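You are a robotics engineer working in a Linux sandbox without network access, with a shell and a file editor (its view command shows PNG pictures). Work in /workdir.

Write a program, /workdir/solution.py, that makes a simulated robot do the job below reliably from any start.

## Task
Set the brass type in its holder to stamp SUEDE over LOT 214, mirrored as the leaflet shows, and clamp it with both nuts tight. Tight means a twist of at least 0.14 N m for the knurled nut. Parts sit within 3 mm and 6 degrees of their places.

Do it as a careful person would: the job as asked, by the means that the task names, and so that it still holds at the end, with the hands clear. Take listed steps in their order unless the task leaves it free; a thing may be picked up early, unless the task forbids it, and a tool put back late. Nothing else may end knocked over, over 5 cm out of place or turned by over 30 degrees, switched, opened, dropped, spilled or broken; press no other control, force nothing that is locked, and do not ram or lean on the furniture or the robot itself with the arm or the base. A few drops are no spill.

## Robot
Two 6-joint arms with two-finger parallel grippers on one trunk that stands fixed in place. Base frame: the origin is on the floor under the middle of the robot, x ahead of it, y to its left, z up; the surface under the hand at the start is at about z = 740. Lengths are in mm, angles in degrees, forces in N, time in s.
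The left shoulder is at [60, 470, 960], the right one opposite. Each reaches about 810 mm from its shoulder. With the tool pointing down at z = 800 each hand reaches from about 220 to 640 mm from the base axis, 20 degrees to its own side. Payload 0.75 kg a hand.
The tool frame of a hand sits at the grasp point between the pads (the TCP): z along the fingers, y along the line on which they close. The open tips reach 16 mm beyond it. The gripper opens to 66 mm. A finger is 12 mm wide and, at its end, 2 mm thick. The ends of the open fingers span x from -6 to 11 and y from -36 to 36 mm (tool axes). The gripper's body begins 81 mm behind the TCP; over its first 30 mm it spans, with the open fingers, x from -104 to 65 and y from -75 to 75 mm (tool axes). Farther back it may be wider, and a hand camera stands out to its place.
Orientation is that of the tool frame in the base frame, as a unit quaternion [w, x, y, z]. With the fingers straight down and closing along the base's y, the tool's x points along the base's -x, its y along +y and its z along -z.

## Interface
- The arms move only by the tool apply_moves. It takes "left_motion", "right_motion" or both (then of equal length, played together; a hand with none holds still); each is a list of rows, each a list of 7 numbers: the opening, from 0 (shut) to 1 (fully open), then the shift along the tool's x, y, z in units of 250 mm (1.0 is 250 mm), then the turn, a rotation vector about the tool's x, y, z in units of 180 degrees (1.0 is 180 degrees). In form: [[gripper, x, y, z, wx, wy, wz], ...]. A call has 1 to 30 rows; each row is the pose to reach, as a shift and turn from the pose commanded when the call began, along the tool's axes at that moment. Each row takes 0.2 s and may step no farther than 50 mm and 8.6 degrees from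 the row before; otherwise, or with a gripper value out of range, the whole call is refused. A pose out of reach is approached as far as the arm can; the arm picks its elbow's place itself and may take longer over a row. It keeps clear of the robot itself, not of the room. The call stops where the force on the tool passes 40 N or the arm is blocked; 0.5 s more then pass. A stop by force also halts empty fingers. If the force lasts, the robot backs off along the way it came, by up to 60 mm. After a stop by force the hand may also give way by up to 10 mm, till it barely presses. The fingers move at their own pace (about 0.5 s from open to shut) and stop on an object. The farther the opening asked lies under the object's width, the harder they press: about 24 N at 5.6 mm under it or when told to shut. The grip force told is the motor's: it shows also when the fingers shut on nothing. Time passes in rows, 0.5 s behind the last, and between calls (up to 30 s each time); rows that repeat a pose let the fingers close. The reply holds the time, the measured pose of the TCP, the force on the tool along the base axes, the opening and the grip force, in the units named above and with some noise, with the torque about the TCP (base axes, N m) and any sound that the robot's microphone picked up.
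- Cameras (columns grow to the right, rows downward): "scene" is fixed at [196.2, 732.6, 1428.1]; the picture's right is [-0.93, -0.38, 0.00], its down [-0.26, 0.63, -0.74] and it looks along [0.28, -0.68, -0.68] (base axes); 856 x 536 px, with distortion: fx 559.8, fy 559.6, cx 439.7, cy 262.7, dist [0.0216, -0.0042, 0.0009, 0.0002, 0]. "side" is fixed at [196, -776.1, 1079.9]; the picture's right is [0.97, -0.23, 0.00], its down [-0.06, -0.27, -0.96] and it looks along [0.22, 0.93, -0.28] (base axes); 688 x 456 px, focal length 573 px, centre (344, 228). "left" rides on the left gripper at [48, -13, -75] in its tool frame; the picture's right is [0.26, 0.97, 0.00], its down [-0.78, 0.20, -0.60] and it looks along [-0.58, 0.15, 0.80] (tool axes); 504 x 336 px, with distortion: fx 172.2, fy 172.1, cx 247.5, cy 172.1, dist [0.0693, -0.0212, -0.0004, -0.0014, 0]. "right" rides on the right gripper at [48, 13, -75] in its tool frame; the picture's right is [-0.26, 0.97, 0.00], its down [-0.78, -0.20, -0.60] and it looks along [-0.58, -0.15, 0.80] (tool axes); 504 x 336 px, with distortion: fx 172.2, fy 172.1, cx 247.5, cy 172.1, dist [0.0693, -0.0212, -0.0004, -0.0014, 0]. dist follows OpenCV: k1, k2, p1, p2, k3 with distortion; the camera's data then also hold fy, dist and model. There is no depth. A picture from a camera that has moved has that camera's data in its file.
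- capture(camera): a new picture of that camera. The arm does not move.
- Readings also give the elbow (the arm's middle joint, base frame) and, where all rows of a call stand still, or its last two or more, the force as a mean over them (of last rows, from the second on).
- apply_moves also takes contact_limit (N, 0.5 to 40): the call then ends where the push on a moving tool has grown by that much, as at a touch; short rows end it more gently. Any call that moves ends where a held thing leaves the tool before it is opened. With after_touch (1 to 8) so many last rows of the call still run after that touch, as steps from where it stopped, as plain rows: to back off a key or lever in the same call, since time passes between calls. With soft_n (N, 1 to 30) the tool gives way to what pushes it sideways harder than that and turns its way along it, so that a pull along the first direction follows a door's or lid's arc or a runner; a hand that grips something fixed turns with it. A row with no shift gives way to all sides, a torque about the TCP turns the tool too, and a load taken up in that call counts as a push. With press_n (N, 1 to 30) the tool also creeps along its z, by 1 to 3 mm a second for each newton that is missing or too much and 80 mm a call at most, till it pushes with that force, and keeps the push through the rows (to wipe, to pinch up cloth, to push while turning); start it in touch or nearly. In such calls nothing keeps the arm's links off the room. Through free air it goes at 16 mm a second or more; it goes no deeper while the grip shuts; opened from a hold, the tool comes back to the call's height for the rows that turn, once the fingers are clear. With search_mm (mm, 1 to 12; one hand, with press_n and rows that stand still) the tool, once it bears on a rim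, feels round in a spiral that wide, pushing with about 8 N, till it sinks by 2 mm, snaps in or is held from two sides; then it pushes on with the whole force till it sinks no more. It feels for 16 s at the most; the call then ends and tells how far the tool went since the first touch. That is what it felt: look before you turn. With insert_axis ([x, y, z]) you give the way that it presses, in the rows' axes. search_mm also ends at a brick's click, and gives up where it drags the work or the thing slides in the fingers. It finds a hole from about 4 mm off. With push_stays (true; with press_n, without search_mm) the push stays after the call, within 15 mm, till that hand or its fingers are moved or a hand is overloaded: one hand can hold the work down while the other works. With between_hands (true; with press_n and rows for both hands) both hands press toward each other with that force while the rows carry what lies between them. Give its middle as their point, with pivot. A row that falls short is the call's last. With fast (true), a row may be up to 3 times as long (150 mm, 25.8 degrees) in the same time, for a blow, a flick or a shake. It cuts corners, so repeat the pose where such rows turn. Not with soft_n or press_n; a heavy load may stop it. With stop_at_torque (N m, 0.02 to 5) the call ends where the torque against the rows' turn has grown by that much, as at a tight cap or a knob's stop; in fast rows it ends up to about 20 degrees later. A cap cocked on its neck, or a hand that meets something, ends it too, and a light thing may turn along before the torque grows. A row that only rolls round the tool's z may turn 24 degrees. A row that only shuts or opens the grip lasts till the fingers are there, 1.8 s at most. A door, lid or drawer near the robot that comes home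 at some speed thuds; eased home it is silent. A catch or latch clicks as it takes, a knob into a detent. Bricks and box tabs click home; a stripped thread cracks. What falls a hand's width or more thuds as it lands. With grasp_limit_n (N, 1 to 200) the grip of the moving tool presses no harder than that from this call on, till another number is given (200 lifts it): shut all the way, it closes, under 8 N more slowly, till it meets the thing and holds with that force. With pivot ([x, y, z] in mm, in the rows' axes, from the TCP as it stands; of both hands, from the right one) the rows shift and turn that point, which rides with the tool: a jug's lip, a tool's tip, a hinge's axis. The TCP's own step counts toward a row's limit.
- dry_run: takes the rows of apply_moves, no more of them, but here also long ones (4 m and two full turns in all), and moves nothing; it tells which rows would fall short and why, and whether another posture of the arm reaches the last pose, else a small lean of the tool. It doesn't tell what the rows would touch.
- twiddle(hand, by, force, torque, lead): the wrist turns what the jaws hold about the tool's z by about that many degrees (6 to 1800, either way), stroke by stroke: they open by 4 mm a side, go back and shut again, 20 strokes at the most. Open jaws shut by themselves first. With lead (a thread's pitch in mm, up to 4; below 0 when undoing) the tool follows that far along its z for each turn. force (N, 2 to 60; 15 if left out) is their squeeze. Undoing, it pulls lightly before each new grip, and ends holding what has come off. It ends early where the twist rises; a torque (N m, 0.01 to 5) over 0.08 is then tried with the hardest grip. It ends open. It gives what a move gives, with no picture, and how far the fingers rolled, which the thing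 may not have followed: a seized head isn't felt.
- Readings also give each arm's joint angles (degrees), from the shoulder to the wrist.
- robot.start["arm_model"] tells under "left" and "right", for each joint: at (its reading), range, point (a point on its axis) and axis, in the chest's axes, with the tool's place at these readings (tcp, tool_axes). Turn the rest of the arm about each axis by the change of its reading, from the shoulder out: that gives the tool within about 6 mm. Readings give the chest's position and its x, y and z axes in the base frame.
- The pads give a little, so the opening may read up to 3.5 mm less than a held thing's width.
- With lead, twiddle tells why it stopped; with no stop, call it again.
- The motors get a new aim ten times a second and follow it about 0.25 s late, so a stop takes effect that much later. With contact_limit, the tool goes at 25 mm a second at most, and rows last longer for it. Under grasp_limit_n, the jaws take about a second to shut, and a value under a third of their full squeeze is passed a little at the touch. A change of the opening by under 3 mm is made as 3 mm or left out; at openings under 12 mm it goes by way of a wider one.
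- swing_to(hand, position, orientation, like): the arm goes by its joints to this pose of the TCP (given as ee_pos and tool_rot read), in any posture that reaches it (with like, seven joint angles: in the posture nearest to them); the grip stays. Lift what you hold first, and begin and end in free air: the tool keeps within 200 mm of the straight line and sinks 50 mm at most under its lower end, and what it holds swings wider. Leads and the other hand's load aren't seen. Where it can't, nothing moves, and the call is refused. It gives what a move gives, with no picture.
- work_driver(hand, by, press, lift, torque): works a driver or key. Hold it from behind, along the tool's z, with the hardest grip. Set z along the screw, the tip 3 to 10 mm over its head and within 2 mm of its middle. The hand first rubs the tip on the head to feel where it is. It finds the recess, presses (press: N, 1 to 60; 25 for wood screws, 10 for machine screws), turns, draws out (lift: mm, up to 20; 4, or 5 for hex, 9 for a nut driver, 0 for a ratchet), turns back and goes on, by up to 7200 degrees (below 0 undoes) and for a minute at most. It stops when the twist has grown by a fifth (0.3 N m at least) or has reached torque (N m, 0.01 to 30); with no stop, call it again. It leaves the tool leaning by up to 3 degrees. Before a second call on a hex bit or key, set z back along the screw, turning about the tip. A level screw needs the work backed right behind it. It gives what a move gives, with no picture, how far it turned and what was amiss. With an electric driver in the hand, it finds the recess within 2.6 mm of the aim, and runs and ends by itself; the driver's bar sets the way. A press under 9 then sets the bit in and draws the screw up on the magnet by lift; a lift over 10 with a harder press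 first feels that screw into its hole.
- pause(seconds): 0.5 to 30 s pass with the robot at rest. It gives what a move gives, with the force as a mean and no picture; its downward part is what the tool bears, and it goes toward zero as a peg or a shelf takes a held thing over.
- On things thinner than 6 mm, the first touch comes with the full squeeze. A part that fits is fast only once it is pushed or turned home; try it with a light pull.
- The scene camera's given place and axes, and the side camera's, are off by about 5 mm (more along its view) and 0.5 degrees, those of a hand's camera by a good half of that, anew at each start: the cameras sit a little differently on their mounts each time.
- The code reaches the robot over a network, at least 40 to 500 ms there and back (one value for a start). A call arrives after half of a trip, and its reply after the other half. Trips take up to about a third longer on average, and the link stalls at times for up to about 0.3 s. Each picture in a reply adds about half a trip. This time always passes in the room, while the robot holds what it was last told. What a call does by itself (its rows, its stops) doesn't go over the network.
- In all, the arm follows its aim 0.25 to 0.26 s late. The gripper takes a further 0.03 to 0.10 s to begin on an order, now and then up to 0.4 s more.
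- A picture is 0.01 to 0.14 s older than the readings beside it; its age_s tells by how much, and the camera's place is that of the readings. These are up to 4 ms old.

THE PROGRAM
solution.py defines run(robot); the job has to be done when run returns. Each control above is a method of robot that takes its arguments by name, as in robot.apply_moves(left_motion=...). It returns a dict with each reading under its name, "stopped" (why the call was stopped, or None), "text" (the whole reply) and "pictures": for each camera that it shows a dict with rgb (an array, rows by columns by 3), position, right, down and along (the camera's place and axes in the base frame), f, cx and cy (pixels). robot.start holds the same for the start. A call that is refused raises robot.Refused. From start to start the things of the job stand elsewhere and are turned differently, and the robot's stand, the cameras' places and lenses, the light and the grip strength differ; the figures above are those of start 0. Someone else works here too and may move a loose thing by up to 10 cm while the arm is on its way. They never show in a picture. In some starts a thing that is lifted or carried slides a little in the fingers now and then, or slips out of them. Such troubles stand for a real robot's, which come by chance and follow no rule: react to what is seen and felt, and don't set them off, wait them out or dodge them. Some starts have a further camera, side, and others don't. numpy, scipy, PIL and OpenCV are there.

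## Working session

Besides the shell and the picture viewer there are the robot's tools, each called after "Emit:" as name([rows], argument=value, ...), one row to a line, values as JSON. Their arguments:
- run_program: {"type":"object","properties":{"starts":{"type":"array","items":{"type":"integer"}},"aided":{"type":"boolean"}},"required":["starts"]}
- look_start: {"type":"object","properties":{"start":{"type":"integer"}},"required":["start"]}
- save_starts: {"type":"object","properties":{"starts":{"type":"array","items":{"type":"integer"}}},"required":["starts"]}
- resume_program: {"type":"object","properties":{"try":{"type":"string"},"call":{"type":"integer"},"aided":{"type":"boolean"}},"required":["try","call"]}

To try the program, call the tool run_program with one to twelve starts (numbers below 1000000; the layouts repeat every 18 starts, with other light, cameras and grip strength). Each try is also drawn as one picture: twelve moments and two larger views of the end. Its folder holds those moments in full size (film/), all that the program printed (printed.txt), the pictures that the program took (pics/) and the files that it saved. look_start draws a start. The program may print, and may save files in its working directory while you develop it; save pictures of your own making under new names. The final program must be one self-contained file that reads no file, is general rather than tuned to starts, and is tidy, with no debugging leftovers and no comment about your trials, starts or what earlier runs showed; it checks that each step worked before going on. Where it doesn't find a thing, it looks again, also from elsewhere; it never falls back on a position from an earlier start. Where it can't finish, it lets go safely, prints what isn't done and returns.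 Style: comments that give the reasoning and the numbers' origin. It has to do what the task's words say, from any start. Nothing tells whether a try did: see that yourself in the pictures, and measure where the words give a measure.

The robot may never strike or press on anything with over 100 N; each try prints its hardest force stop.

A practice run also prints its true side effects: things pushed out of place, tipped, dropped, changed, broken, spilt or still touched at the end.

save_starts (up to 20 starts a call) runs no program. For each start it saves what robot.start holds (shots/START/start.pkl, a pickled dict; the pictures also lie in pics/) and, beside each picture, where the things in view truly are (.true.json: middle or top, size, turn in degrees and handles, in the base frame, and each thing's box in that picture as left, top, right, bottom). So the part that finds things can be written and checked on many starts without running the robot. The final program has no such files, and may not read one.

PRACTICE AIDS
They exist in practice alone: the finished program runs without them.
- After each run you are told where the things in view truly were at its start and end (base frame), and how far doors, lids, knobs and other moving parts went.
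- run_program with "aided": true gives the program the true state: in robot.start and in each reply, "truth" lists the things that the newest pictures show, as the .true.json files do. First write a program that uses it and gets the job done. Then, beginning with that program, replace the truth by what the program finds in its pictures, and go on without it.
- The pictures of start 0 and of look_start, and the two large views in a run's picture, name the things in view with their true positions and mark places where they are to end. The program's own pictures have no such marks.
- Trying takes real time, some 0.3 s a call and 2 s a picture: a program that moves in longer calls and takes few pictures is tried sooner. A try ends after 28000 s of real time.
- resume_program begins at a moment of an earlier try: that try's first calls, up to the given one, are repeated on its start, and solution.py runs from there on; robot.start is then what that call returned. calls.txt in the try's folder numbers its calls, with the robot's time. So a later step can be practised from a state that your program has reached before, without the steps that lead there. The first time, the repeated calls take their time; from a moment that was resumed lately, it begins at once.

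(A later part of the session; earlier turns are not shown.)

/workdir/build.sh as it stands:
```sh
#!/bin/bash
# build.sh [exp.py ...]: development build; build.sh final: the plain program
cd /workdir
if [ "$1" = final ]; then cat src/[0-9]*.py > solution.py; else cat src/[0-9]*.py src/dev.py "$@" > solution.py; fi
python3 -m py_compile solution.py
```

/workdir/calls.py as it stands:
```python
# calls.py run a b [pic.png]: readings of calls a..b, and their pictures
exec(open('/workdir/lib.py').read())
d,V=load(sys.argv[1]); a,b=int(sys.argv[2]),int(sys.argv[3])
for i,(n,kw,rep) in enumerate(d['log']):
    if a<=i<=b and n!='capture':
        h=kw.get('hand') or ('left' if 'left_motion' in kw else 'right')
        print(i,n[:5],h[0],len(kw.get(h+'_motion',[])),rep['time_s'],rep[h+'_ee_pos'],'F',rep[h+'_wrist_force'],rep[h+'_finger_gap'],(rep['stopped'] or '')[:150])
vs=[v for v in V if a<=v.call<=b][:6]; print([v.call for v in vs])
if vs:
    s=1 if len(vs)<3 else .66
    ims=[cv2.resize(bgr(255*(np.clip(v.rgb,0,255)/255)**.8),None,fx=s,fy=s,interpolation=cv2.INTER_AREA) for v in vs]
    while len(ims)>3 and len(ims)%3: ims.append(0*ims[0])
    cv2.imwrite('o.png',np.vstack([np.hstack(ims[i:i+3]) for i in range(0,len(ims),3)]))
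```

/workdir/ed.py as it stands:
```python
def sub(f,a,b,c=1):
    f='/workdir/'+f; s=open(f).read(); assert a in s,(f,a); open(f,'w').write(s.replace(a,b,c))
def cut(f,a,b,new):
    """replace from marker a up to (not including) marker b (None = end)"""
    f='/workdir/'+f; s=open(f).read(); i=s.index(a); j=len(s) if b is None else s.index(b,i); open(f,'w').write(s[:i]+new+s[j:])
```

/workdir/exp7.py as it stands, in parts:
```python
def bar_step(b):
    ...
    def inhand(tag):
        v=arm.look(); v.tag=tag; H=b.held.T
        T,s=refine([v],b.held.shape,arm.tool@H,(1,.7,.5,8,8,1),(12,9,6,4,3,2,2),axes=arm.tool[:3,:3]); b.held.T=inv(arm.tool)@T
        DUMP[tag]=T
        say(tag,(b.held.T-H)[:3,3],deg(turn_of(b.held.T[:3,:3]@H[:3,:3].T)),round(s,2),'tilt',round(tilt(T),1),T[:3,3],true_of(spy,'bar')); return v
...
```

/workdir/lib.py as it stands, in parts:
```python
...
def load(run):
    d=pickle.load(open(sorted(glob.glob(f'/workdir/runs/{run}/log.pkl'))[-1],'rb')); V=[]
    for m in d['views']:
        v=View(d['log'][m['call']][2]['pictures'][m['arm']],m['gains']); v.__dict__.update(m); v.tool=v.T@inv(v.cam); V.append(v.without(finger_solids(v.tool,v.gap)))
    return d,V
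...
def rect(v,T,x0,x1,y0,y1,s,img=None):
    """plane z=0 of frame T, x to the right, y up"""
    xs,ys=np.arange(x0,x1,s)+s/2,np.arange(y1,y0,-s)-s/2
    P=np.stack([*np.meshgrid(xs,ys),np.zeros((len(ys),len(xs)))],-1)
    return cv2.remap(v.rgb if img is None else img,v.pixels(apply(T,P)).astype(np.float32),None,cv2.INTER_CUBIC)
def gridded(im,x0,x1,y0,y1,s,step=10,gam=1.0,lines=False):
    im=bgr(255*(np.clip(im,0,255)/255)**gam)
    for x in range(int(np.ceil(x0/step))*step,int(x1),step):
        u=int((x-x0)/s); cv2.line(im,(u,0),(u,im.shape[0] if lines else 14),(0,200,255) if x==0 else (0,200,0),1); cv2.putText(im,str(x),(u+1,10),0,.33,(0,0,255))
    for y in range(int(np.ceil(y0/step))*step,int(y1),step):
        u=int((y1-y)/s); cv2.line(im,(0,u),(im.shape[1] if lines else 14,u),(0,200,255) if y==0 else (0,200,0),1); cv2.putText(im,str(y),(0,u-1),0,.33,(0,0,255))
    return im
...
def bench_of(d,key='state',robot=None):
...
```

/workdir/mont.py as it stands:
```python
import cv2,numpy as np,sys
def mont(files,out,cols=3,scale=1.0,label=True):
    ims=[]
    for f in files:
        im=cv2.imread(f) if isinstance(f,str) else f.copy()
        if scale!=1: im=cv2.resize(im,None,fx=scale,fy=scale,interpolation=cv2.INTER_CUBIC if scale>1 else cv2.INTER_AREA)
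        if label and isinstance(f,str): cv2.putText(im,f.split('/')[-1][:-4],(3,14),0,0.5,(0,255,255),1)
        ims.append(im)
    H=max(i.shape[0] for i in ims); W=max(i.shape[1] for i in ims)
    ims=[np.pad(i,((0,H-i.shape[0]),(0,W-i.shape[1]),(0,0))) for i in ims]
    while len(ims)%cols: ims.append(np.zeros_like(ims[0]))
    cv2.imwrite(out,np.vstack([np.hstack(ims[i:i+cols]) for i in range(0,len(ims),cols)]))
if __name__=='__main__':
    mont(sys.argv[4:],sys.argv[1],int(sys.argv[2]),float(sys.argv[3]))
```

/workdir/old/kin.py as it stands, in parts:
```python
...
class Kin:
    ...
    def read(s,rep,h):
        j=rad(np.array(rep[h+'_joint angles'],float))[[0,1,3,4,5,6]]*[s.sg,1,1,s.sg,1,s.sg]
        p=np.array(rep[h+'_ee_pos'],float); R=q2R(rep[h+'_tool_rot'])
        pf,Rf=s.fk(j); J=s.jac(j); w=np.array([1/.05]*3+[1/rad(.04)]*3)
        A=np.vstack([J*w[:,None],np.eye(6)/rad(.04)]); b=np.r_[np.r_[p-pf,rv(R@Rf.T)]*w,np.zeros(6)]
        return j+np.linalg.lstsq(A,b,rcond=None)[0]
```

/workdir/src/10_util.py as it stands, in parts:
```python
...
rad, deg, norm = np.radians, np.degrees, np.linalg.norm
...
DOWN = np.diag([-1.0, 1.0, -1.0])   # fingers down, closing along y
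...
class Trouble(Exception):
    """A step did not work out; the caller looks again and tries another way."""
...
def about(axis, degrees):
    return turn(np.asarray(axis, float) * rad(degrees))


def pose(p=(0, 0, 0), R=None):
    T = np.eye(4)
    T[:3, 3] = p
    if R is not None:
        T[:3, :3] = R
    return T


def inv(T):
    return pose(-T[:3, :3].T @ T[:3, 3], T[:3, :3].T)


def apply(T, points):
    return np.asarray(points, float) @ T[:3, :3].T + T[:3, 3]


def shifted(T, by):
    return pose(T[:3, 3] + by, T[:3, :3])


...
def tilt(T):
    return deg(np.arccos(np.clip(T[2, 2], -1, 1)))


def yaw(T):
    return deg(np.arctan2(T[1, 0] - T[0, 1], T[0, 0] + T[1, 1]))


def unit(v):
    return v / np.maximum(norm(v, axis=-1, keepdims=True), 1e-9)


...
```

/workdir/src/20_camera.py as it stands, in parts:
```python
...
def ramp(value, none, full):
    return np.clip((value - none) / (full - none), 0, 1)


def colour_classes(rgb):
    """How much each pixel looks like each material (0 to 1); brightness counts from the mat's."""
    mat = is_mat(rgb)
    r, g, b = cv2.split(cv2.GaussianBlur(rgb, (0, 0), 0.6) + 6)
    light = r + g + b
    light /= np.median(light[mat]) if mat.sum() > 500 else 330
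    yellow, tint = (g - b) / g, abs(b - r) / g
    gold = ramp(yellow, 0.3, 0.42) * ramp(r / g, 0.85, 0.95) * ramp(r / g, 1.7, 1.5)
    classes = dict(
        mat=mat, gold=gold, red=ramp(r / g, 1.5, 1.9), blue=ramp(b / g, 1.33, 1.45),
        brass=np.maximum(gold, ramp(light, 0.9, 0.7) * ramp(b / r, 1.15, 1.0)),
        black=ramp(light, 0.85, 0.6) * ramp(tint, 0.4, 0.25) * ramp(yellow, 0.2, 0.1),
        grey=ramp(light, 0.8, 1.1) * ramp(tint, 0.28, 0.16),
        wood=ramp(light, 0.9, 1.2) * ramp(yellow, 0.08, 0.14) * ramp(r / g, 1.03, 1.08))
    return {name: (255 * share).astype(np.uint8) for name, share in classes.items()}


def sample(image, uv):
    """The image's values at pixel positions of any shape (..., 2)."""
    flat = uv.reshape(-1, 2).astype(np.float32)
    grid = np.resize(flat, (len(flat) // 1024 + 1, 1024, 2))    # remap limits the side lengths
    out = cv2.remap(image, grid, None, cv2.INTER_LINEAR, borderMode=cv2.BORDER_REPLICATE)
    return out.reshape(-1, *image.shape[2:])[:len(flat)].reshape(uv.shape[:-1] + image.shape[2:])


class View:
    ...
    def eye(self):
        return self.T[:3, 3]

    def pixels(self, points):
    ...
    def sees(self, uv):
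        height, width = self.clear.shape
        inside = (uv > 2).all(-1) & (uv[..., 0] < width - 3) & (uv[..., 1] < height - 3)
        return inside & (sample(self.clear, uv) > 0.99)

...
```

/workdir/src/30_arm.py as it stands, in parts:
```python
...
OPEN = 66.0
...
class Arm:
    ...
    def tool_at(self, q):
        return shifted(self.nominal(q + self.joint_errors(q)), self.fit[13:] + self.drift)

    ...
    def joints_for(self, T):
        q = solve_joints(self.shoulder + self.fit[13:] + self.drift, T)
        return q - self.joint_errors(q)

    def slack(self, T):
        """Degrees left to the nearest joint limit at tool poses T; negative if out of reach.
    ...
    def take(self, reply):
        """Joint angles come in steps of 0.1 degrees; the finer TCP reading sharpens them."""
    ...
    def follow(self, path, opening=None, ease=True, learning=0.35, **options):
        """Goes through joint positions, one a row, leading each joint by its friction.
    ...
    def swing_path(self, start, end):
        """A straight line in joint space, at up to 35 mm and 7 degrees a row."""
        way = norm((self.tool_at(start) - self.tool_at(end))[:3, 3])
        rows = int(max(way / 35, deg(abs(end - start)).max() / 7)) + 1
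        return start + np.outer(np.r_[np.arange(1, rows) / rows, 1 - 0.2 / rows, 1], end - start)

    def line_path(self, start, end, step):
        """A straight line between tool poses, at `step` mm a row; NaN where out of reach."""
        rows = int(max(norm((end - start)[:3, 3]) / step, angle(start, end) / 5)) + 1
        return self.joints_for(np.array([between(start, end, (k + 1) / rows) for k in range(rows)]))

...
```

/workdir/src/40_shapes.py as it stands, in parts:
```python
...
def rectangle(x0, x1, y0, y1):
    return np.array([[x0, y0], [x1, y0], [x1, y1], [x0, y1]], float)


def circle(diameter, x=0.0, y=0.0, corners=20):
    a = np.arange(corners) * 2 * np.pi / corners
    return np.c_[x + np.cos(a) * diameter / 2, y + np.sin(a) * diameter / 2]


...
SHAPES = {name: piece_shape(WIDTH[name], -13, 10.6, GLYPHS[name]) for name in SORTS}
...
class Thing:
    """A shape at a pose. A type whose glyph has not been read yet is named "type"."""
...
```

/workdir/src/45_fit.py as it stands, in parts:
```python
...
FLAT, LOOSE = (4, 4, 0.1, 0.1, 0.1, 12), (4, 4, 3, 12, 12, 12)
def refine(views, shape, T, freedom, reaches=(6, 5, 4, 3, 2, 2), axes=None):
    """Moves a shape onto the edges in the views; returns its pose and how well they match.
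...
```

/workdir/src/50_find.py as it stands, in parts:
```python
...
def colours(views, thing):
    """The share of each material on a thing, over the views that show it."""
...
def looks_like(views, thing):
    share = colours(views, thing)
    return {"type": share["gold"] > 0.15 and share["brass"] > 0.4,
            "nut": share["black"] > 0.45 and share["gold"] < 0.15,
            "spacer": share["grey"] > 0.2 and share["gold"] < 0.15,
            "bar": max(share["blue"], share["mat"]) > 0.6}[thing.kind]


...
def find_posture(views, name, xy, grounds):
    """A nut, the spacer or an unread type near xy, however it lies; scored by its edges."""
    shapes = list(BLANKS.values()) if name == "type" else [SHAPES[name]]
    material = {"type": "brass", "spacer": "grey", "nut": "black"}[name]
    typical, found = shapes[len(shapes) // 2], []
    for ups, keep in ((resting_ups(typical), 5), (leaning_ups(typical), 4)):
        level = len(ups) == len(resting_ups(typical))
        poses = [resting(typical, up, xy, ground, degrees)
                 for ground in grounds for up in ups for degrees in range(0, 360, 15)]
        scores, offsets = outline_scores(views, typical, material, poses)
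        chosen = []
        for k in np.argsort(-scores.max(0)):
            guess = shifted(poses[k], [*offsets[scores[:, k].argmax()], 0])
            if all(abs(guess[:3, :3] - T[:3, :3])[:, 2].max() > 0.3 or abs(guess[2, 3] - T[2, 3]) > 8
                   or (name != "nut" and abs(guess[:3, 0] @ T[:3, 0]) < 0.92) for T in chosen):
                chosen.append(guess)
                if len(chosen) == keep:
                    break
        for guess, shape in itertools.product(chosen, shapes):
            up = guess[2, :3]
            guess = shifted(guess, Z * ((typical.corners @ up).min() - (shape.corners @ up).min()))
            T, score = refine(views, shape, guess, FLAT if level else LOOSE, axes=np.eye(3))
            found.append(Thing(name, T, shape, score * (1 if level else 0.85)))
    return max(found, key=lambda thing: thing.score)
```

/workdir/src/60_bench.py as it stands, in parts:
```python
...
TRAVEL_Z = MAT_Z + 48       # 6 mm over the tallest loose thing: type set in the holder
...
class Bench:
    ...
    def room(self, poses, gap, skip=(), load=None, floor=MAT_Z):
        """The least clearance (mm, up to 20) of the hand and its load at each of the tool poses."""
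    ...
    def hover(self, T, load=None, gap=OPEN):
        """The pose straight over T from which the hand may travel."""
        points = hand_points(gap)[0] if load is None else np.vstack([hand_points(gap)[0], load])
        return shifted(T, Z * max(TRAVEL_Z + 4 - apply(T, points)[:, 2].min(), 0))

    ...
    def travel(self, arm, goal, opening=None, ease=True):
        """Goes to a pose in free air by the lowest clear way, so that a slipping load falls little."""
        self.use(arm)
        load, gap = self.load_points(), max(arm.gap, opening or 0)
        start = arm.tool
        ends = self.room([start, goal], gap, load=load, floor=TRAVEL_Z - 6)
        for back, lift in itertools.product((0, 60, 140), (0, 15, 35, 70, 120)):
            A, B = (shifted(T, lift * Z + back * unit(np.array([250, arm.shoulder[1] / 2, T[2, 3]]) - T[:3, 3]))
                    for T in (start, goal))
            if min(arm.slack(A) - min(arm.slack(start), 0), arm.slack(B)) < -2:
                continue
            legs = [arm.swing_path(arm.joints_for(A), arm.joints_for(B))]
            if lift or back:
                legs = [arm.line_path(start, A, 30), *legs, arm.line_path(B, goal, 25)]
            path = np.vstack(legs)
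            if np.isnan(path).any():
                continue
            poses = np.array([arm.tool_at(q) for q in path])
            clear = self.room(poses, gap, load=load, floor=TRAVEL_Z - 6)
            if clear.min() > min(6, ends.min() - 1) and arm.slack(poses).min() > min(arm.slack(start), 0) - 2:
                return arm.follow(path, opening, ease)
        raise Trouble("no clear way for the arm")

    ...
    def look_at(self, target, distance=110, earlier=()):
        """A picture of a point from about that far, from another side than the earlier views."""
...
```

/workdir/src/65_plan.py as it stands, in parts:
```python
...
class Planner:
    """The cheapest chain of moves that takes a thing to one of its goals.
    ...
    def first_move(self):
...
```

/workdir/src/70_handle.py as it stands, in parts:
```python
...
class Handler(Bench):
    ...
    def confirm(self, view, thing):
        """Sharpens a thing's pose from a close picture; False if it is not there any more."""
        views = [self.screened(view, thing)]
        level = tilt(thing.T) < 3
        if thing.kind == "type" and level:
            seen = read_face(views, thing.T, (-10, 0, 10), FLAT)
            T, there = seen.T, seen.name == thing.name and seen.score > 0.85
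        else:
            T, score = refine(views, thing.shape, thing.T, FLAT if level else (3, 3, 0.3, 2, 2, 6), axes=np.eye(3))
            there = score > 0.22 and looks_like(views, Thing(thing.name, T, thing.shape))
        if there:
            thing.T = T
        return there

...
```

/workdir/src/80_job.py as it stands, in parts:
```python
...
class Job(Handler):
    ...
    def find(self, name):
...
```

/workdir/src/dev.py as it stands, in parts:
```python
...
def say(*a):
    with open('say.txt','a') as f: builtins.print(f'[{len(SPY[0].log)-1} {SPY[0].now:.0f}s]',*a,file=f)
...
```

View /workdir/o.png

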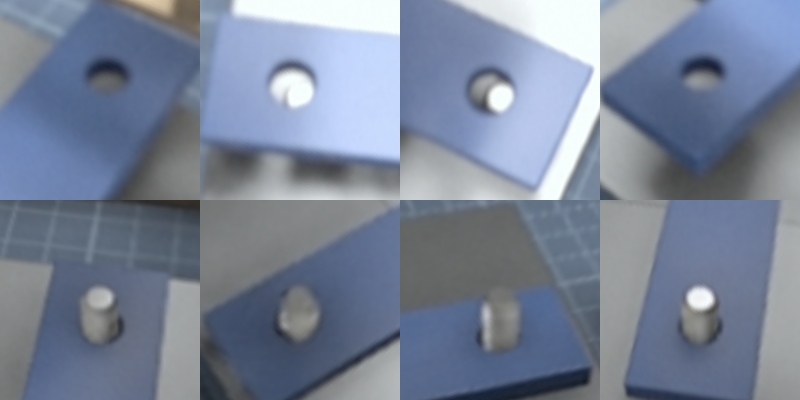

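```bash
cd /workdir && python3 calls.py 030_start7 127 141; cp o.png o1.png; python3 calls.py 030_start4 113 131; python3 - <<'E'
import cv2,numpy as np
a,b=cv2.imread('/workdir/o1.png'),cv2.imread('/workdir/o.png'); w=max(a.shape[1],b.shape[1])
cv2.imwrite('/workdir/o.png',np.vstack([np.pad(x,((0,0),(0,w-x.shape[1]),(0,0))) for x in (a,b)]))
exec(open('/workdir/lib.py').read())
for r in ('030_start7','030_start4'):
    d,V=load(r); b=bench_of(d); print([(t.at,round(tilt(t.T)),round(t.score,2)) for t in b.loose if t.name=='nut'])
E
```

```text
128 apply l 4 284.5 [332.4, 192.6, 811.5] F [-1.5, 3.3, -2.0] 65.7 
129 apply l 2 285.6 [332.3, 191.6, 813.2] F [0.7, 0.1, -8.3] 65.7 
130 swing l 0 286.4 [331.8, 192.1, 813.3] F [-2.5, 3.7, -2.4] 65.7 
131 apply l 4 288.9 [332.1, 191.8, 813.7] F [-2.2, 2.8, -1.6] 65.7 
132 swing l 0 289.7 [332.3, 191.8, 813.9] F [-2.8, 1.7, -0.6] 65.7 
133 apply l 4 292.2 [332.5, 191.6, 814.1] F [-1.6, 2.5, -1.3] 65.7 
134 swing l 0 293.0 [332.6, 191.5, 814.2] F [-1.9, 1.3, -1.5] 65.7 
135 apply l 4 295.6 [332.8, 191.4, 814.4] F [0.3, 0.9, -1.3] 65.7 
136 swing l 0 296.4 [332.8, 191.3, 814.4] F [-0.8, 1.2, -1.8] 65.7 
137 apply l 30 304.2 [521.8, 357.0, 885.9] F [-16.9, 4.9, -1.3] 33.6 
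138 apply l 17 308.3 [630.4, 487.3, 811.1] F [-17.7, 0.5, -3.0] 33.6 
140 apply l 4 310.4 [630.2, 486.9, 811.5] F [-6.9, -0.4, -1.4] 40.8 
141 swing l 0 311.2 [629.8, 486.6, 811.8] F [-11.8, -0.8, -4.1] 40.8 
[127, 139]
114 apply l 22 294.9 [288.2, 427.5, 931.2] F [10.7, -3.7, -1.3] 65.5 
115 apply r 30 301.7 [537.6, -55.7, 808.2] F [-21.7, -21.0, 0.6] 34.0 
116 apply r 1 302.7 [537.7, -55.8, 807.8] F [13.7, 12.7, -1.8] 34.0 
118 apply r 13 306.7 [542.7, -52.6, 759.0] F [6.1, 5.5, -1.9] 34.0 
119 apply r 9 309.3 [543.3, -53.5, 757.5] F [13.8, 12.2, -2.5] 34.0 
120 apply r 4 311.3 [542.7, -53.2, 756.9] F [-6.1, -7.0, 0.2] 20.8 
121 apply r 6 313.3 [543.0, -52.9, 808.1] F [-1.2, -2.2, -7.5] 20.8 
122 apply r 30 320.1 [452.8, -11.2, 824.5] F [18.8, 20.9, -3.7] 20.8 
123 apply r 22 325.3 [392.6, -3.0, 809.5] F [-8.9, -10.9, -2.3] 20.8 
125 apply r 5 327.7 [394.3, -3.4, 773.4] F [2.7, 4.3, 4.8] 20.8 
126 apply r 7 329.9 [393.1, -4.7, 767.1] F [-6.9, -7.9, -1.4] 20.8 
127 apply r 4 331.8 [393.7, -4.1, 767.5] F [4.5, 5.4, -2.0] 28.8 
128 apply r 4 333.4 [392.0, -13.6, 796.4] F [10.8, 15.1, -6.2] 28.8 
129 apply r 5 335.2 [391.9, -14.2, 807.8] F [2.1, 2.8, -0.8] 28.8 
131 apply r 4 337.5 [392.1, -13.9, 808.1] F [-1.5, -0.9, -1.8] 35.7 
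[113, 117, 124, 130]
[(array([612.75, 467.92, 744.49]), 0, np.float64(0.5)), (array([ 491.31, -172.47,  744.48]), 0, np.float64(0.67))]
[(array([526.94, -68.57, 744.49]), 0, np.float64(0.55)), (array([289.5 , 420.37, 744.48]), 0, np.float64(0.65))]
```

View /workdir/o.png

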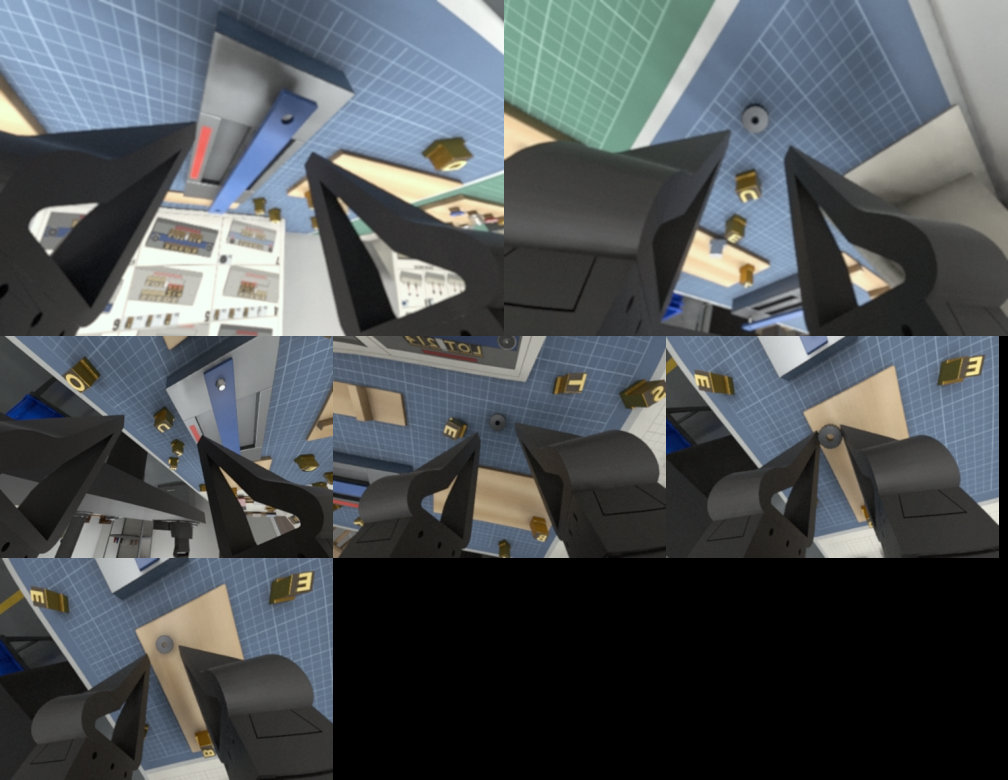

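```bash
cd /workdir && cat > m34.py <<'E'
exec(open('/workdir/lib.py').read())
d,V=load('030_start7'); b=bench_of(d); arm=b.arms[0]; arm.take(d['log'][126][2]); b.active=arm
b.loose.remove(b.find('bar')); b.fitted.append(Thing('bar',b.holder.T@pose([0,0,2.5])))
nut=b.find('nut')
goals=[b.holder.T@pose([82,0,9.5],about(Z,a)@about(X,f)) for a in range(0,360,20) for f in (0,180)]
m=Planner(b,nut,goals,30).first_move(); goal=b.hover(nut.T@m.grasp@pose(-30*Z)); print(m.arm.name,deg(arm.q),deg(arm.joints_for(goal)))
start=arm.tool; gap=OPEN
ends=b.room([start,goal],gap,floor=TRAVEL_Z-6); print(ends, arm.slack(start), arm.slack(goal))
for back, lift in itertools.product((0, 60, 140), (0, 15, 35, 70, 120)):
    A, B = (shifted(T, lift * Z + back * unit(np.array([250, arm.shoulder[1] / 2, T[2, 3]]) - T[:3, 3])) for T in (start, goal))
    legs = [arm.swing_path(arm.joints_for(A), arm.joints_for(B))]
    if lift or back: legs = [arm.line_path(start, A, 30), *legs, arm.line_path(B, goal, 25)]
    path=np.vstack(legs)
    if np.isnan(path).any(): print(back,lift,'nan'); continue
    poses = np.array([arm.tool_at(q) for q in path]); clear = b.room(poses, gap, floor=TRAVEL_Z - 6)
    print(back,lift,round(arm.slack(A),1),round(arm.slack(B),1),clear.min().round(1),clear.argmin(),len(clear),arm.slack(poses).min().round(1))
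E
python3 m34.py
```

```text
left [-55.91  21.96 114.61  29.79  44.9  -85.32] [  2.4   56.54  46.51  -1.68  78.16 153.63]
[8.63 8.72] 11.306940857334013 10.955947036009672
0 0 11.3 11.0 -37.5 27 36 11.0
0 15 11.3 12.0 -34.2 26 37 11.0
0 35 11.3 13.1 -31.3 29 39 11.0
0 70 11.3 10.7 -25.1 29 41 10.7
0 120 11.3 -0.7 -18.9 30 44 -0.7
60 0 -2.2 17.7 -8.1 34 42 -2.2
60 15 -2.2 17.7 -5.1 35 42 -2.2
60 35 -2.2 17.7 -0.6 34 41 -2.2
60 70 -2.2 17.7 6.9 37 43 -2.2
60 120 -2.2 17.7 8.7 44 45 -2.2
140 0 -20.1 23.3 2.9 44 48 -20.1
140 15 -20.1 23.3 2.9 43 47 -20.1
140 35 -20.1 23.3 3.2 42 46 -20.1
140 70 -20.1 23.3 5.0 45 47 -20.1
140 120 -20.1 23.3 6.0 47 49 -20.1
```

```bash
cd /workdir && cat > m35.py <<'E'
exec(open('/workdir/lib.py').read())
for r,cg,cr in (('030_start7',101,115),('030_start4',92,101)):
    d,V=load(r); b=bench_of(d); arm=b.arms[0]; bar=b.find('bar')
    lifted=[v for v in V if v.tag=='lifted'][0]; pre=[v for v in V if v.call<lifted.call][-1]; low=[v for v in V if v.tag=='low'][0]
    B0=bar.T; B1,s=refine([pre],bar.shape,B0,FLAT); print(r,'confirm shift',(inv(B0)@B1)[:3,3],yaw(inv(B0)@B1),s)
    near=[v for v in V if v.call<pre.call]
    out=[]
    for v in near:
        for x in (82,-82):
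            p=apply(B0,[x,0,2.5])
            if v.sees(v.pixels([p]))[0] and norm(v.eye-p)<260: out.append((x,round(norm(v.eye-p)),round(refine([v],bar.shape,B0,FLAT)[1],2),round((inv(B0)@refine([v],bar.shape,B0,FLAT)[0])[0,3],2)))
    print(out)
    def tool(view,call):
        arm.fit=d['fits']['left']; arm.drift=np.zeros(3); arm.drift=(view.T@inv(arm.camera)-arm.tool_at(view.q))[:3,3]; arm.take(d['log'][call][2]); return arm.tool
    print([ (i,d['log'][i][2].get('left_finger_gap')) for i in range(cg-3,cg+2)])
    g=tool(pre,cg); H=inv(g)@B0; t=tool(low,cr); L=inv(b.holder.T)@t@H
    print('from survey pose',apply(L,[[82,0,0],[-82,0,0]]).ravel())
    for tag in ('lifted','over','low'):
        v=[v for v in V if v.tag==tag][0]; print(tag,(inv(H)@inv(v.tool)@d['dump'][tag])[:3,3])
E
python3 m35.py
```

```text
030_start7 confirm shift [-1.15 -0.69  0.01] 0.039374788745334975 0.4595794235964649
[(-82, 253, np.float64(0.57), np.float64(-0.05)), (-82, 169, np.float64(0.47), np.float64(1.15)), (82, 223, np.float64(0.55), np.float64(1.18)), (82, 145, np.float64(0.59), np.float64(0.63)), (82, 146, np.float64(0.36), np.float64(0.16)), (-82, 176, np.float64(0.49), np.float64(0.98))]
[(98, 33.0), (99, 33.0), (100, 33.0), (101, 20.7), (102, 20.7)]
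from survey pose [ 82.02  -0.49  22.46 -81.96   0.65  20.39]
lifted [-1.   -0.23  0.28]
over [-0.71 -0.34  0.5 ]
low [-0.45 -0.36  0.62]
030_start4 confirm shift [-0.87 -0.31  0.01] -0.1951889848166831 0.5077580556947621
[(-82, 225, np.float64(0.63), np.float64(-0.69)), (-82, 167, np.float64(0.6), np.float64(-0.6)), (-82, 211, np.float64(0.49), np.float64(-0.03)), (-82, 176, np.float64(0.55), np.float64(-0.09))]
[(89, 33.0), (90, 33.0), (91, 33.0), (92, 20.6), (93, 20.6)]
from survey pose [ 80.96   8.35  20.91 -82.4   -5.68  17.65]
lifted [-0.43 -0.95  0.41]
over [ 0.31 -0.98  1.31]
low [ 0.5  -0.98  1.45]
```

```bash
cd /workdir && cat > m36.py <<'E'
exec(open('/workdir/lib.py').read())
ims=[]
for r,z in (('030_start7',16.5),('030_start4',2.5)):
    d,V=load(r); b=bench_of(d)
    vs=[v for v in V if v.tag in('bar end',)]
    H,s=refine(vs,b.holder.shape,b.holder.T,FLAT)
    B,s2=refine(vs,SHAPES['bar'],H@pose([0,0,z]),(2,2,1,1,1,2))
    print((inv(H)@B)[:3,3])
    for v,x in zip(vs,(82,82,-82,-82)):
        im=gridded(rect(v,B@pose([0,0,2.5]),x-18,x+18,-15,15,.15),x-18,x+18,-15,15,.15,5)
        for P in (rectangle(-95,95,-10.3,10.3),circle(7,x)):
            cv2.polylines(im,[np.int32(np.c_[P[:,0]-(x-18),15-P[:,1]]/.15)],True,(0,255,0),1)
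        ims.append(im[:200,:240]); print(apply(inv(B),v.eye))
cv2.imwrite('o.png',np.vstack([np.hstack(ims[:4]),np.hstack(ims[4:])]))
E
python3 m36.py
```

```text
[ 1.29 -0.11 16.62]
[ 25.32 -32.94  87.69]
[ 75.66  43.72 109.36]
[-93.68  22.21 100.68]
[-136.59  -46.59   79.28]
[ 0.53 -0.23  3.12]
[ 20.61 -10.22 103.09]
[113.21  47.29 117.31]
[-59.31  81.65  88.12]
[-148.54  -12.2   110.46]
```

View /workdir/o.png

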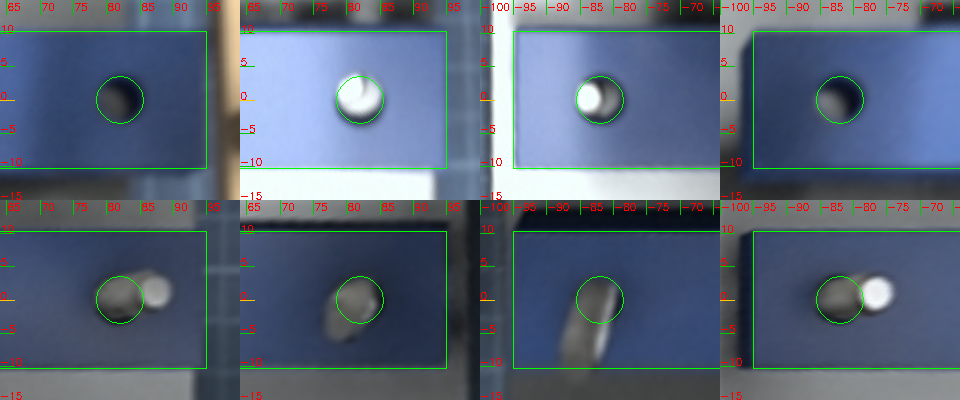

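```bash
cd /workdir && python3 - <<'E'
exec(open('ed.py').read())
cut('src/60_bench.py','''        for back, lift in itertools.product((0, 60, 140)''','''        raise Trouble("no clear way for the arm")''','''        # Beside the leaflet the way in and out is along x, and the wrist has room to turn only
        # in front of the shoulder.
        home = arm.joints_for(pose([340, arm.side * 330, 930], DOWN))
        for by_home, back_a, back_b, lift in sorted(
                itertools.product((0, 1), (0, 70, 160), (0, 70, 160), (0, 15, 35, 70, 120)),
                key=lambda way: np.dot(way, [400, 1, 1, 2])):
            A, B = shifted(start, [-back_a, 0, lift]), shifted(goal, [-back_b, 0, lift])
            if min(arm.slack(A) - min(arm.slack(start), 0), arm.slack(B)) < -2:
                continue
            stops = [arm.joints_for(A), arm.joints_for(B)]
            stops[1:1] = [np.r_[home[:5], q[5]] for q in stops] * by_home
            legs = [arm.swing_path(*pair) for pair in zip(stops, stops[1:])]
            path = np.vstack([arm.line_path(start, A, 30)] * bool(lift or back_a) + legs
                             + [arm.line_path(B, goal, 25)] * bool(lift or back_b))
            if np.isnan(path).any():
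                continue
            poses = np.array([arm.tool_at(q) for q in path])
            if (arm.slack(poses).min() > min(arm.slack(start), 0) - 2
                    and self.room(poses, gap, load=load, floor=TRAVEL_Z - 6).min() > min(6, ends.min() - 1)):
                return arm.follow(path, opening, ease)
''')
sub('src/50_find.py','''"nut": share["black"] > 0.45 and share["gold"] < 0.15,''','''"nut": share["black"] + share["grey"] > 0.45 and share["gold"] < 0.15,     # it may gleam''')
sub('exp7.py','''    bar=b.find('bar')
''','''    bar=b.find('bar')
    ends=[b.look_at(apply(bar.T,[x,0,0]),110) for x in (82,-82)]
    for v in ends: v.tag='on rest'
    T,s=refine(ends,bar.shape,bar.T,(3,3,1,.3,.3,3)); say('bar on rest',(inv(bar.T)@T)[:3,3],yaw(inv(bar.T)@T),s); bar.T=T
''')
sub('exp7.py','(1,.7,.5,8,8,1)','(.02,.7,.5,8,8,1)')
sub('src/70_handle.py','''        if there:
            thing.T = T
''','''        if thing.name == "bar":         # this one view hardly shows where it lies lengthwise
            slid = (inv(thing.T) @ T)[0, 3]
            T, there = T @ pose(-slid * X), there and abs(slid) < 2.5
        if there:
            thing.T = T
''')
E
python3 - <<'E'
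exec(open('/workdir/lib.py').read())
for r,c,p in (('030_start7',139,None),('030_start4',130,[393-19,4-19.4,754.5]),('030_start4',117,None)):
    d,V=load(r); b=bench_of(d); v=[v for v in V if v.call==c][0]; nut=b.find('nut')
    if p: nut.T=pose(p)
    T,s=refine([v],nut.shape,nut.T,FLAT,axes=np.eye(3)); nut.T=T; print(s,{k:round(float(x),2) for k,x in colours([v],nut).items()}, sample(v.rgb,v.pixels(apply(T,[[7,0,4.5],[0,7,4.5],[-30,0,-4.5]]))))
E
```

```text
0.4886703046218374 {'mat': 0.0, 'gold': 0.0, 'red': 0.0, 'blue': 0.0, 'brass': 0.04, 'black': 0.08, 'grey': 0.63, 'wood': 0.0} [[105.52 109.56 113.69]
 [ 91.27  94.63  97.88]
 [ 52.29  57.23  60.42]]
0.5234049074529836 {'mat': 0.0, 'gold': 0.0, 'red': 0.0, 'blue': 0.0, 'brass': 0.05, 'black': 0.01, 'grey': 0.47, 'wood': 0.0} [[76.34 78.01 79.89]
 [93.92 97.05 97.62]
 [54.77 59.68 68.35]]
0.4030497403318758 {'mat': 0.0, 'gold': 0.0, 'red': 0.0, 'blue': 0.0, 'brass': 0.62, 'black': 0.77, 'grey': 0.01, 'wood': 0.0} [[61.07 63.12 64.37]
 [39.96 42.33 43.34]
 [50.17 61.58 74.87]]
```

```bash
cd /workdir && python3 - <<'E'
exec(open('ed.py').read())
sub('src/50_find.py','''"nut": share["black"] + share["grey"] > 0.45 and share["gold"] < 0.15,     # it may gleam''','''"nut": share["steel"] > 0.5 and share["gold"] < 0.15,''')
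sub('src/20_camera.py','''    return {name: (255 * share)''','''    classes["steel"] = np.maximum(classes["black"], ramp(tint, 0.22, 0.14))     # black may gleam
    return {name: (255 * share)''')
sub('src/50_find.py','"nut": "black"}','"nut": "steel"}')
E
./build.sh explib.py exp7.py
```

```text
(no output)
```

Emit:
run_program(starts=[7,4], aided=true)

```text
start 7: the program ran to its end; ended at 719 s after 194 calls; force stops 0; side effects: none; picture: runs/031_start7/film.png
truly, at the start (base frame, mm): type holder middle [400.0, 200.0, 759.0], turned -1.0 degrees; brass type middle [460.0, -117.0, 763.0], turned 144.0 degrees; brass type middle [578.0, 447.0, 753.0], turned 154.0 degrees; brass type middle [439.0, 108.0, 753.0], turned 5.0 degrees; brass type middle [329.0, 399.0, 753.0], turned 31.0 degrees; brass type middle [515.0, 412.0, 753.0], turned 93.0 degrees; brass type middle [557.0, -18.0, 753.0], turned -129.0 degrees; brass type middle [564.0, 331.0, 753.0], turned -107.0 degrees; brass type middle [492.0, 113.0, 753.0], turned 168.0 degrees; spacer block middle [474.0, 408.0, 760.0], turned -143.0 degrees; brass type middle [524.0, 281.0, 753.0], turned 43.0 degrees; brass type middle [467.0, 63.0, 753.0], turned -77.0 degrees; brass type middle [330.0, -167.0, 753.0], turned -152.0 degrees; clamp bar middle [552.0, 151.0, 758.0], turned -90.0 degrees; knurled nut middle [631.0, 488.0, 744.0], turned 89.0 degrees; knurled nut middle [509.0, -153.0, 744.0], turned 176.0 degrees
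truly, at the end (base frame, mm): type holder middle [399.0, 200.0, 759.0], turned -1.0 degrees; brass type middle [460.0, -117.0, 763.0], turned 144.0 degrees; brass type middle [578.0, 447.0, 753.0], turned 154.0 degrees; brass type middle [439.0, 108.0, 753.0], turned 5.0 degrees; brass type middle [329.0, 399.0, 753.0], turned 31.0 degrees; brass type middle [515.0, 412.0, 753.0], turned 93.0 degrees; brass type middle [557.0, -18.0, 753.0], turned -129.0 degrees; brass type middle [564.0, 331.0, 753.0], turned -107.0 degrees; brass type middle [492.0, 113.0, 753.0], turned 168.0 degrees; spacer block middle [474.0, 408.0, 760.0], turned -143.0 degrees; brass type middle [524.0, 281.0, 753.0], turned 43.0 degrees; brass type middle [467.0, 63.0, 753.0], turned -77.0 degrees; brass type middle [330.0, -167.0, 753.0], turned -152.0 degrees; clamp bar middle [399.0, 204.0, 767.0], turned 179.0 degrees; knurled nut middle [481.0, 202.0, 778.0], turned 84.0 degrees; knurled nut middle [317.0, 205.0, 777.0], turned -139.0 degrees

start 4: the program ran to its end; ended at 715 s after 196 calls; force stops 0; side effects: none; picture: runs/031_start4/film.png
truly, at the start (base frame, mm): type holder middle [407.0, 170.0, 759.0], turned -90.0 degrees; brass type middle [602.0, -190.0, 753.0], turned -39.0 degrees; brass type middle [336.0, 226.0, 753.0], turned -170.0 degrees; brass type middle [527.0, 4.0, 753.0], turned -16.0 degrees; brass type middle [557.0, 503.0, 753.0], turned 151.0 degrees; brass type middle [290.0, 101.0, 753.0], turned 56.0 degrees; brass type middle [326.0, 156.0, 753.0], turned 22.0 degrees; brass type middle [291.0, 314.0, 753.0], turned 85.0 degrees; brass type middle [598.0, -115.0, 753.0], turned -171.0 degrees; spacer block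 middle [418.0, 302.0, 760.0], turned 172.0 degrees; brass type middle [436.0, 530.0, 753.0], turned -72.0 degrees; brass type middle [478.0, 253.0, 753.0], turned 52.0 degrees; brass type middle [301.0, -110.0, 753.0], turned 136.0 degrees; clamp bar middle [533.0, 173.0, 758.0], turned -89.0 degrees; knurled nut middle [307.0, 440.0, 744.0], turned -79.0 degrees; knurled nut middle [545.0, -48.0, 744.0], turned -25.0 degrees
truly, at the end (base frame, mm): type holder middle [407.0, 170.0, 759.0], turned -90.0 degrees; brass type middle [602.0, -190.0, 753.0], turned -39.0 degrees; brass type middle [336.0, 226.0, 753.0], turned -170.0 degrees; brass type middle [527.0, 4.0, 753.0], turned -16.0 degrees; brass type middle [557.0, 503.0, 753.0], turned 151.0 degrees; brass type middle [290.0, 101.0, 753.0], turned 56.0 degrees; brass type middle [326.0, 156.0, 753.0], turned 22.0 degrees; brass type middle [291.0, 314.0, 753.0], turned 85.0 degrees; brass type middle [598.0, -115.0, 753.0], turned -171.0 degrees; spacer block middle [418.0, 302.0, 760.0], turned 172.0 degrees; brass type middle [436.0, 530.0, 753.0], turned -72.0 degrees; brass type middle [478.0, 253.0, 753.0], turned 52.0 degrees; brass type middle [301.0, -110.0, 753.0], turned 136.0 degrees; clamp bar middle [410.0, 169.0, 767.0], turned 90.0 degrees; knurled nut middle [410.0, 252.0, 779.0], turned 121.0 degrees; knurled nut middle [410.0, 88.0, 779.0], turned -144.0 degrees
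```

```bash
cd /workdir && for s in 7 4; do echo == $s; cut -c1-600 runs/031_start$s/say.txt | grep -v '^  ' | grep -v MISSED | head -40; done
```

```text
== 7
[92 216s] off [-18.51  30.74   0.  ] holder [400.15 202.59 763.32] -1.1 [400.0, 200.0, 759.0] -1.0 0.5 bar 0.45
[96 223s] bar on rest [-0.01 -0.44 -0.72] -0.05650046082262337 0.5766639997075067
[101 235s] bar left [ 0.13  3.33 14.81] lean 18.925623944919607 F[6.4, -4.0, -7.6] M[-0.1, -0.22, -0.08] gap 20.7 grip 31.7
[102 235s] lifted [-0.    0.08 -0.03] [-4.14  0.54 -0.19] 0.46 tilt 7.5 [534.42 180.62 797.99] [([552.0, 151.0, 798.0], -92.0, 1)]
[104 239s] over [-0.    0.1  -0.19] [-0.35  0.08  0.07] 0.55 tilt 0.6 [381.92 234.97 794.82] [([401.0, 205.0, 794.0], 178.0, 6)]
[106 242s] low [-0.   -0.18 -0.33] [ 1.89 -2.28  0.33] 0.42 tilt 2.7 [381.25 233.16 785.59] [([400.0, 203.0, 785.0], 179.0, 6)]
[109 250s] dz 0.43959239274386164 offs [-0.06  0.23  0.03 -0.06 -0.71  0.33]
[113 254s] [([400.0, 202.0, 767.0], 179.0, 0)]
[129 294s] nut left lean 0.5767177295636827 [-0.73  0.12 14.83] [-0.52  0.   14.54] 0.3725347256187913 F[5.3, -2.8, -0.1] M[0.07, 0.04, -0.06] gap 19.5 grip 31.8
[136 312s] over [-0.36  0.1  10.63]
[137 314s] on [ 0.05 -0.86  6.63] F[5.0, -3.2, 0.6] M[-0.08, 0.25, -0.02] gap 19.5 grip 32.1
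[138 314s] [([482.0, 201.0, 780.0], 27.0, 0), ([509.0, -153.0, 744.0], 176.0, 0)]
[139 323s] twiddle [0.47 1.1  5.6 ] F[2.2, -1.1, -0.8] M[-0.02, 0.11, 0.12] gap 31.8 grip 0.1 fingers rolled: 200.0 | strokes: 2
[140 323s] [([482.0, 201.0, 779.0], -168.0, 0), ([509.0, -153.0, 744.0], 176.0, 0)]
[141 376s] twiddle [-1.68 -0.57  4.4 ] F[-5.7, 3.7, 0.2] M[-0.04, -0.13, -0.07] gap 31.5 grip 0.0 fingers rolled: 196.0 | strokes: 7 | stopped: it turns too hard, or the strokes slip, at about 0.12 N m
[142 376s] [([481.0, 202.0, 778.0], -30.0, 0), ([509.0, -153.0, 744.0], 176.0, 0)]
[143 454s] twiddle [ 0.67 -1.61 -1.99] F[-2.2, 0.0, 5.9] M[-0.24, -0.17, -0.05] gap 26.4 grip 31.7 fingers rolled: 228.0 | strokes: 3 | stopped: the grip shut on nothing
[144 454s] [([482.0, 202.0, 778.0], 84.0, 0), ([509.0, -153.0, 744.0], 176.0, 0)]
[145 457s] twiddle [ 0.4  -1.56 -2.4 ] F[-2.6, 2.1, 4.4] M[-0.18, -0.19, -0.04] gap 26.7 grip 17.4 fingers rolled: 0.0 | strokes: 0 | stopped: the jaws are shut, and hold nothing
[146 457s] [([482.0, 202.0, 778.0], 84.0, 0), ([509.0, -153.0, 744.0], 176.0, 0)]
[171 517s] nut left lean 0.43690568785311257 [ 0.77  0.11 15.43] [-0.36  0.   14.16] 0.5536382710340783 F[0.2, 0.7, -2.2] M[-0.16, -0.22, -0.02] gap 19.5 grip 32.0
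[178 534s] over [ 0.42  0.28 10.46]
[179 536s] on [-0.47 -0.34  5.97] F[-0.4, 0.8, 3.3] M[0.33, 0.26, 0.02] gap 19.5 grip 32.0
[180 536s] [([481.0, 202.0, 778.0], 84.0, 0), ([318.0, 205.0, 780.0], 128.0, 0)]
[181 545s] twiddle [ 0.93 -1.6   6.21] F[-1.8, 1.4, -1.4] M[-0.18, -0.26, -0.09] gap 31.5 grip 0.1 fingers rolled: 200.0 | strokes: 2
[182 545s] [([482.0, 202.0, 778.0], 84.0, 0), ([318.0, 205.0, 779.0], -73.0, 0)]
[183 572s] twiddle [ 0.52 -1.17  5.71] F[0.4, 1.7, -1.1] M[-0.28, -0.12, 0.11] gap 21.3 grip 12.7 fingers rolled: 64.0 | strokes: 4 | stopped: the arm has no room for the strokes
[184 572s] [([482.0, 202.0, 778.0], 84.0, 0), ([318.0, 205.0, 779.0], -135.0, 0)]
[185 642s] twiddle [ 0.43 -0.19  5.54] F[0.3, -1.0, 0.6] M[0.19, 0.09, -0.07] gap 33.6 grip 0.0 fingers rolled: 391.0 | strokes: 9
[186 642s] [([481.0, 202.0, 778.0], 84.0, 0), ([318.0, 205.0, 778.0], 153.0, 0)]
[187 706s] twiddle [-1.79 -1.41  3.94] F[1.6, -1.0, 0.0] M[0.19, 0.04, -0.02] gap 51.3 grip 0.1 fingers rolled: 307.0 | strokes: 6
[188 706s] [([481.0, 202.0, 778.0], 84.0, 0), ([317.0, 205.0, 777.0], -139.0, 0)]
== 4
[87 221s] off [-19.04 -19.5    0.  ] holder [410.96 169.87 763.54] -90.0 [407.0, 170.0, 759.0] -90.0 0.56 bar 0.46
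[92 237s] bar on rest [ 0.05 -0.53 -0.01] 0.06300433013289493 0.572522983635252
[102 265s] bar left [-1.87  3.33 15.  ] lean 31.97289469482402 F[19.1, -17.4, -6.5] M[0.15, 0.13, 0.14] gap 20.6 grip 32.1
[103 265s] lifted [-0.   -0.2  -0.16] [-1.62  0.65  0.02] 0.32 tilt 9.0 [514.62 152.64 798.01] [([532.0, 174.0, 798.0], -94.0, 2)]
[106 275s] over [-0.    0.03 -0.68] [0.05 0.44 0.08] 0.73 tilt 1.0 [390.33 153.37 792.75] [([409.0, 172.0, 792.0], 90.0, 6)]
[108 278s] low [-0.   -0.03 -0.31] [ 0.12  0.13 -0.07] 0.71 tilt 0.6 [391.09 152.62 785.41] [([409.0, 171.0, 784.0], 90.0, 6)]
[111 287s] dz 0.6012528357097153 offs [ 0.1  -0.31  0.81  0.09  0.1   0.57]
[115 292s] [([410.0, 170.0, 767.0], 90.0, 0)]
[151 394s] nut left lean 0.10081725357636628 [ 0.5   0.12 14.49] [ 0.72  0.   13.69] 0.5419770761026933 F[8.6, -8.9, -2.4] M[0.28, 0.15, 0.01] gap 20.8 grip 32.4
[153 400s] over [-0.42  0.01 10.71]
[154 402s] on [ 0.1  -0.43  5.8 ] F[1.9, -2.3, 2.8] M[0.12, 0.2, 0.02] gap 20.8 grip 31.9
[155 402s] [([307.0, 440.0, 744.0], -79.0, 0), ([410.0, 88.0, 780.0], -170.0, 0)]
[156 421s] twiddle [-0.23  0.83  4.14] F[-1.8, 4.0, 1.3] M[-0.23, -0.1, 0.07] gap 33.2 grip 0.0 fingers rolled: 200.0 | strokes: 3
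[157 421s] [([307.0, 440.0, 744.0], -79.0, 0), ([410.0, 88.0, 779.0], -3.0, 0)]
[158 447s] twiddle [ 0.13 -0.87  2.15] F[-4.1, 6.4, 0.0] M[-0.37, -0.18, 0.18] gap 21.4 grip 12.5 fingers rolled: 53.0 | strokes: 4 | stopped: the arm has no room for the strokes
[159 447s] [([307.0, 440.0, 744.0], -79.0, 0), ([410.0, 88.0, 779.0], -53.0, 0)]
[160 474s] twiddle [ 0.62 -0.08  2.12] F[4.1, -2.2, 0.3] M[-0.19, 0.13, 0.16] gap 21.2 grip 15.5 fingers rolled: 64.0 | strokes: 3 | stopped: the arm has no room for the strokes
[161 474s] [([307.0, 440.0, 744.0], -79.0, 0), ([410.0, 88.0, 779.0], -131.0, 0)]
[162 499s] twiddle [ 0.11 -0.58  1.68] F[6.5, -5.6, 2.4] M[0.11, 0.42, 0.2] gap 21.4 grip 15.4 fingers rolled: 22.0 | strokes: 3 | stopped: the arm has no room for the strokes
[163 499s] [([307.0, 440.0, 744.0], -79.0, 0), ([410.0, 88.0, 779.0], -144.0, 0)]
[175 534s] nut left lean 0.1581865823448254 [-1.53 -0.   14.84] [-0.7   0.   14.13] 0.6847842411732907 F[1.5, -1.8, -1.6] M[0.13, 0.22, -0.06] gap 19.5 grip 32.0
[181 550s] over [ 0.13  0.26 10.67]
[182 553s] on [ 0.62 -0.01  5.67] F[-5.6, 3.2, 1.7] M[-0.24, -0.27, 0.03] gap 19.3 grip 32.2
[183 553s] [([410.0, 252.0, 780.0], 179.0, 0), ([410.0, 88.0, 779.0], -144.0, 0)]
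[184 587s] twiddle [ 0.04 -0.86  5.4 ] F[2.9, 1.0, 0.3] M[0.06, 0.31, 0.12] gap 21.0 grip 15.6 fingers rolled: 84.0 | strokes: 4 | stopped: the arm has no room for the strokes
[185 587s] [([410.0, 252.0, 779.0], 110.0, 0), ([410.0, 88.0, 779.0], -144.0, 0)]
[186 648s] twiddle [ 1.46 -1.26 -2.04] F[3.8, -0.9, 1.6] M[0.12, 0.17, 0.08] gap 65.9 grip 0.1 fingers rolled: 3.0 | strokes: 3
[187 648s] [([410.0, 252.0, 779.0], 112.0, 0), ([410.0, 88.0, 779.0], -144.0, 0)]
[188 677s] twiddle [ 0.38 -0.15 -1.58] F[1.1, 3.6, 0.3] M[-0.15, -0.03, 0.25] gap 20.4 grip 12.5 fingers rolled: 3.0 | strokes: 3 | stopped: the arm has no room for the strokes
[189 677s] [([410.0, 252.0, 779.0], 115.0, 0), ([410.0, 88.0, 779.0], -144.0, 0)]
[190 702s] twiddle [ 0.61  0.39 -1.24] F[8.3, -0.6, 1.7] M[0.1, 0.33, 0.24] gap 19.9 grip 12.5 fingers rolled: 3.0 | strokes: 3 | stopped: the arm has no room for the strokes
[191 702s] [([410.0, 252.0, 779.0], 117.0, 0), ([410.0, 88.0, 779.0], -144.0, 0)]
```

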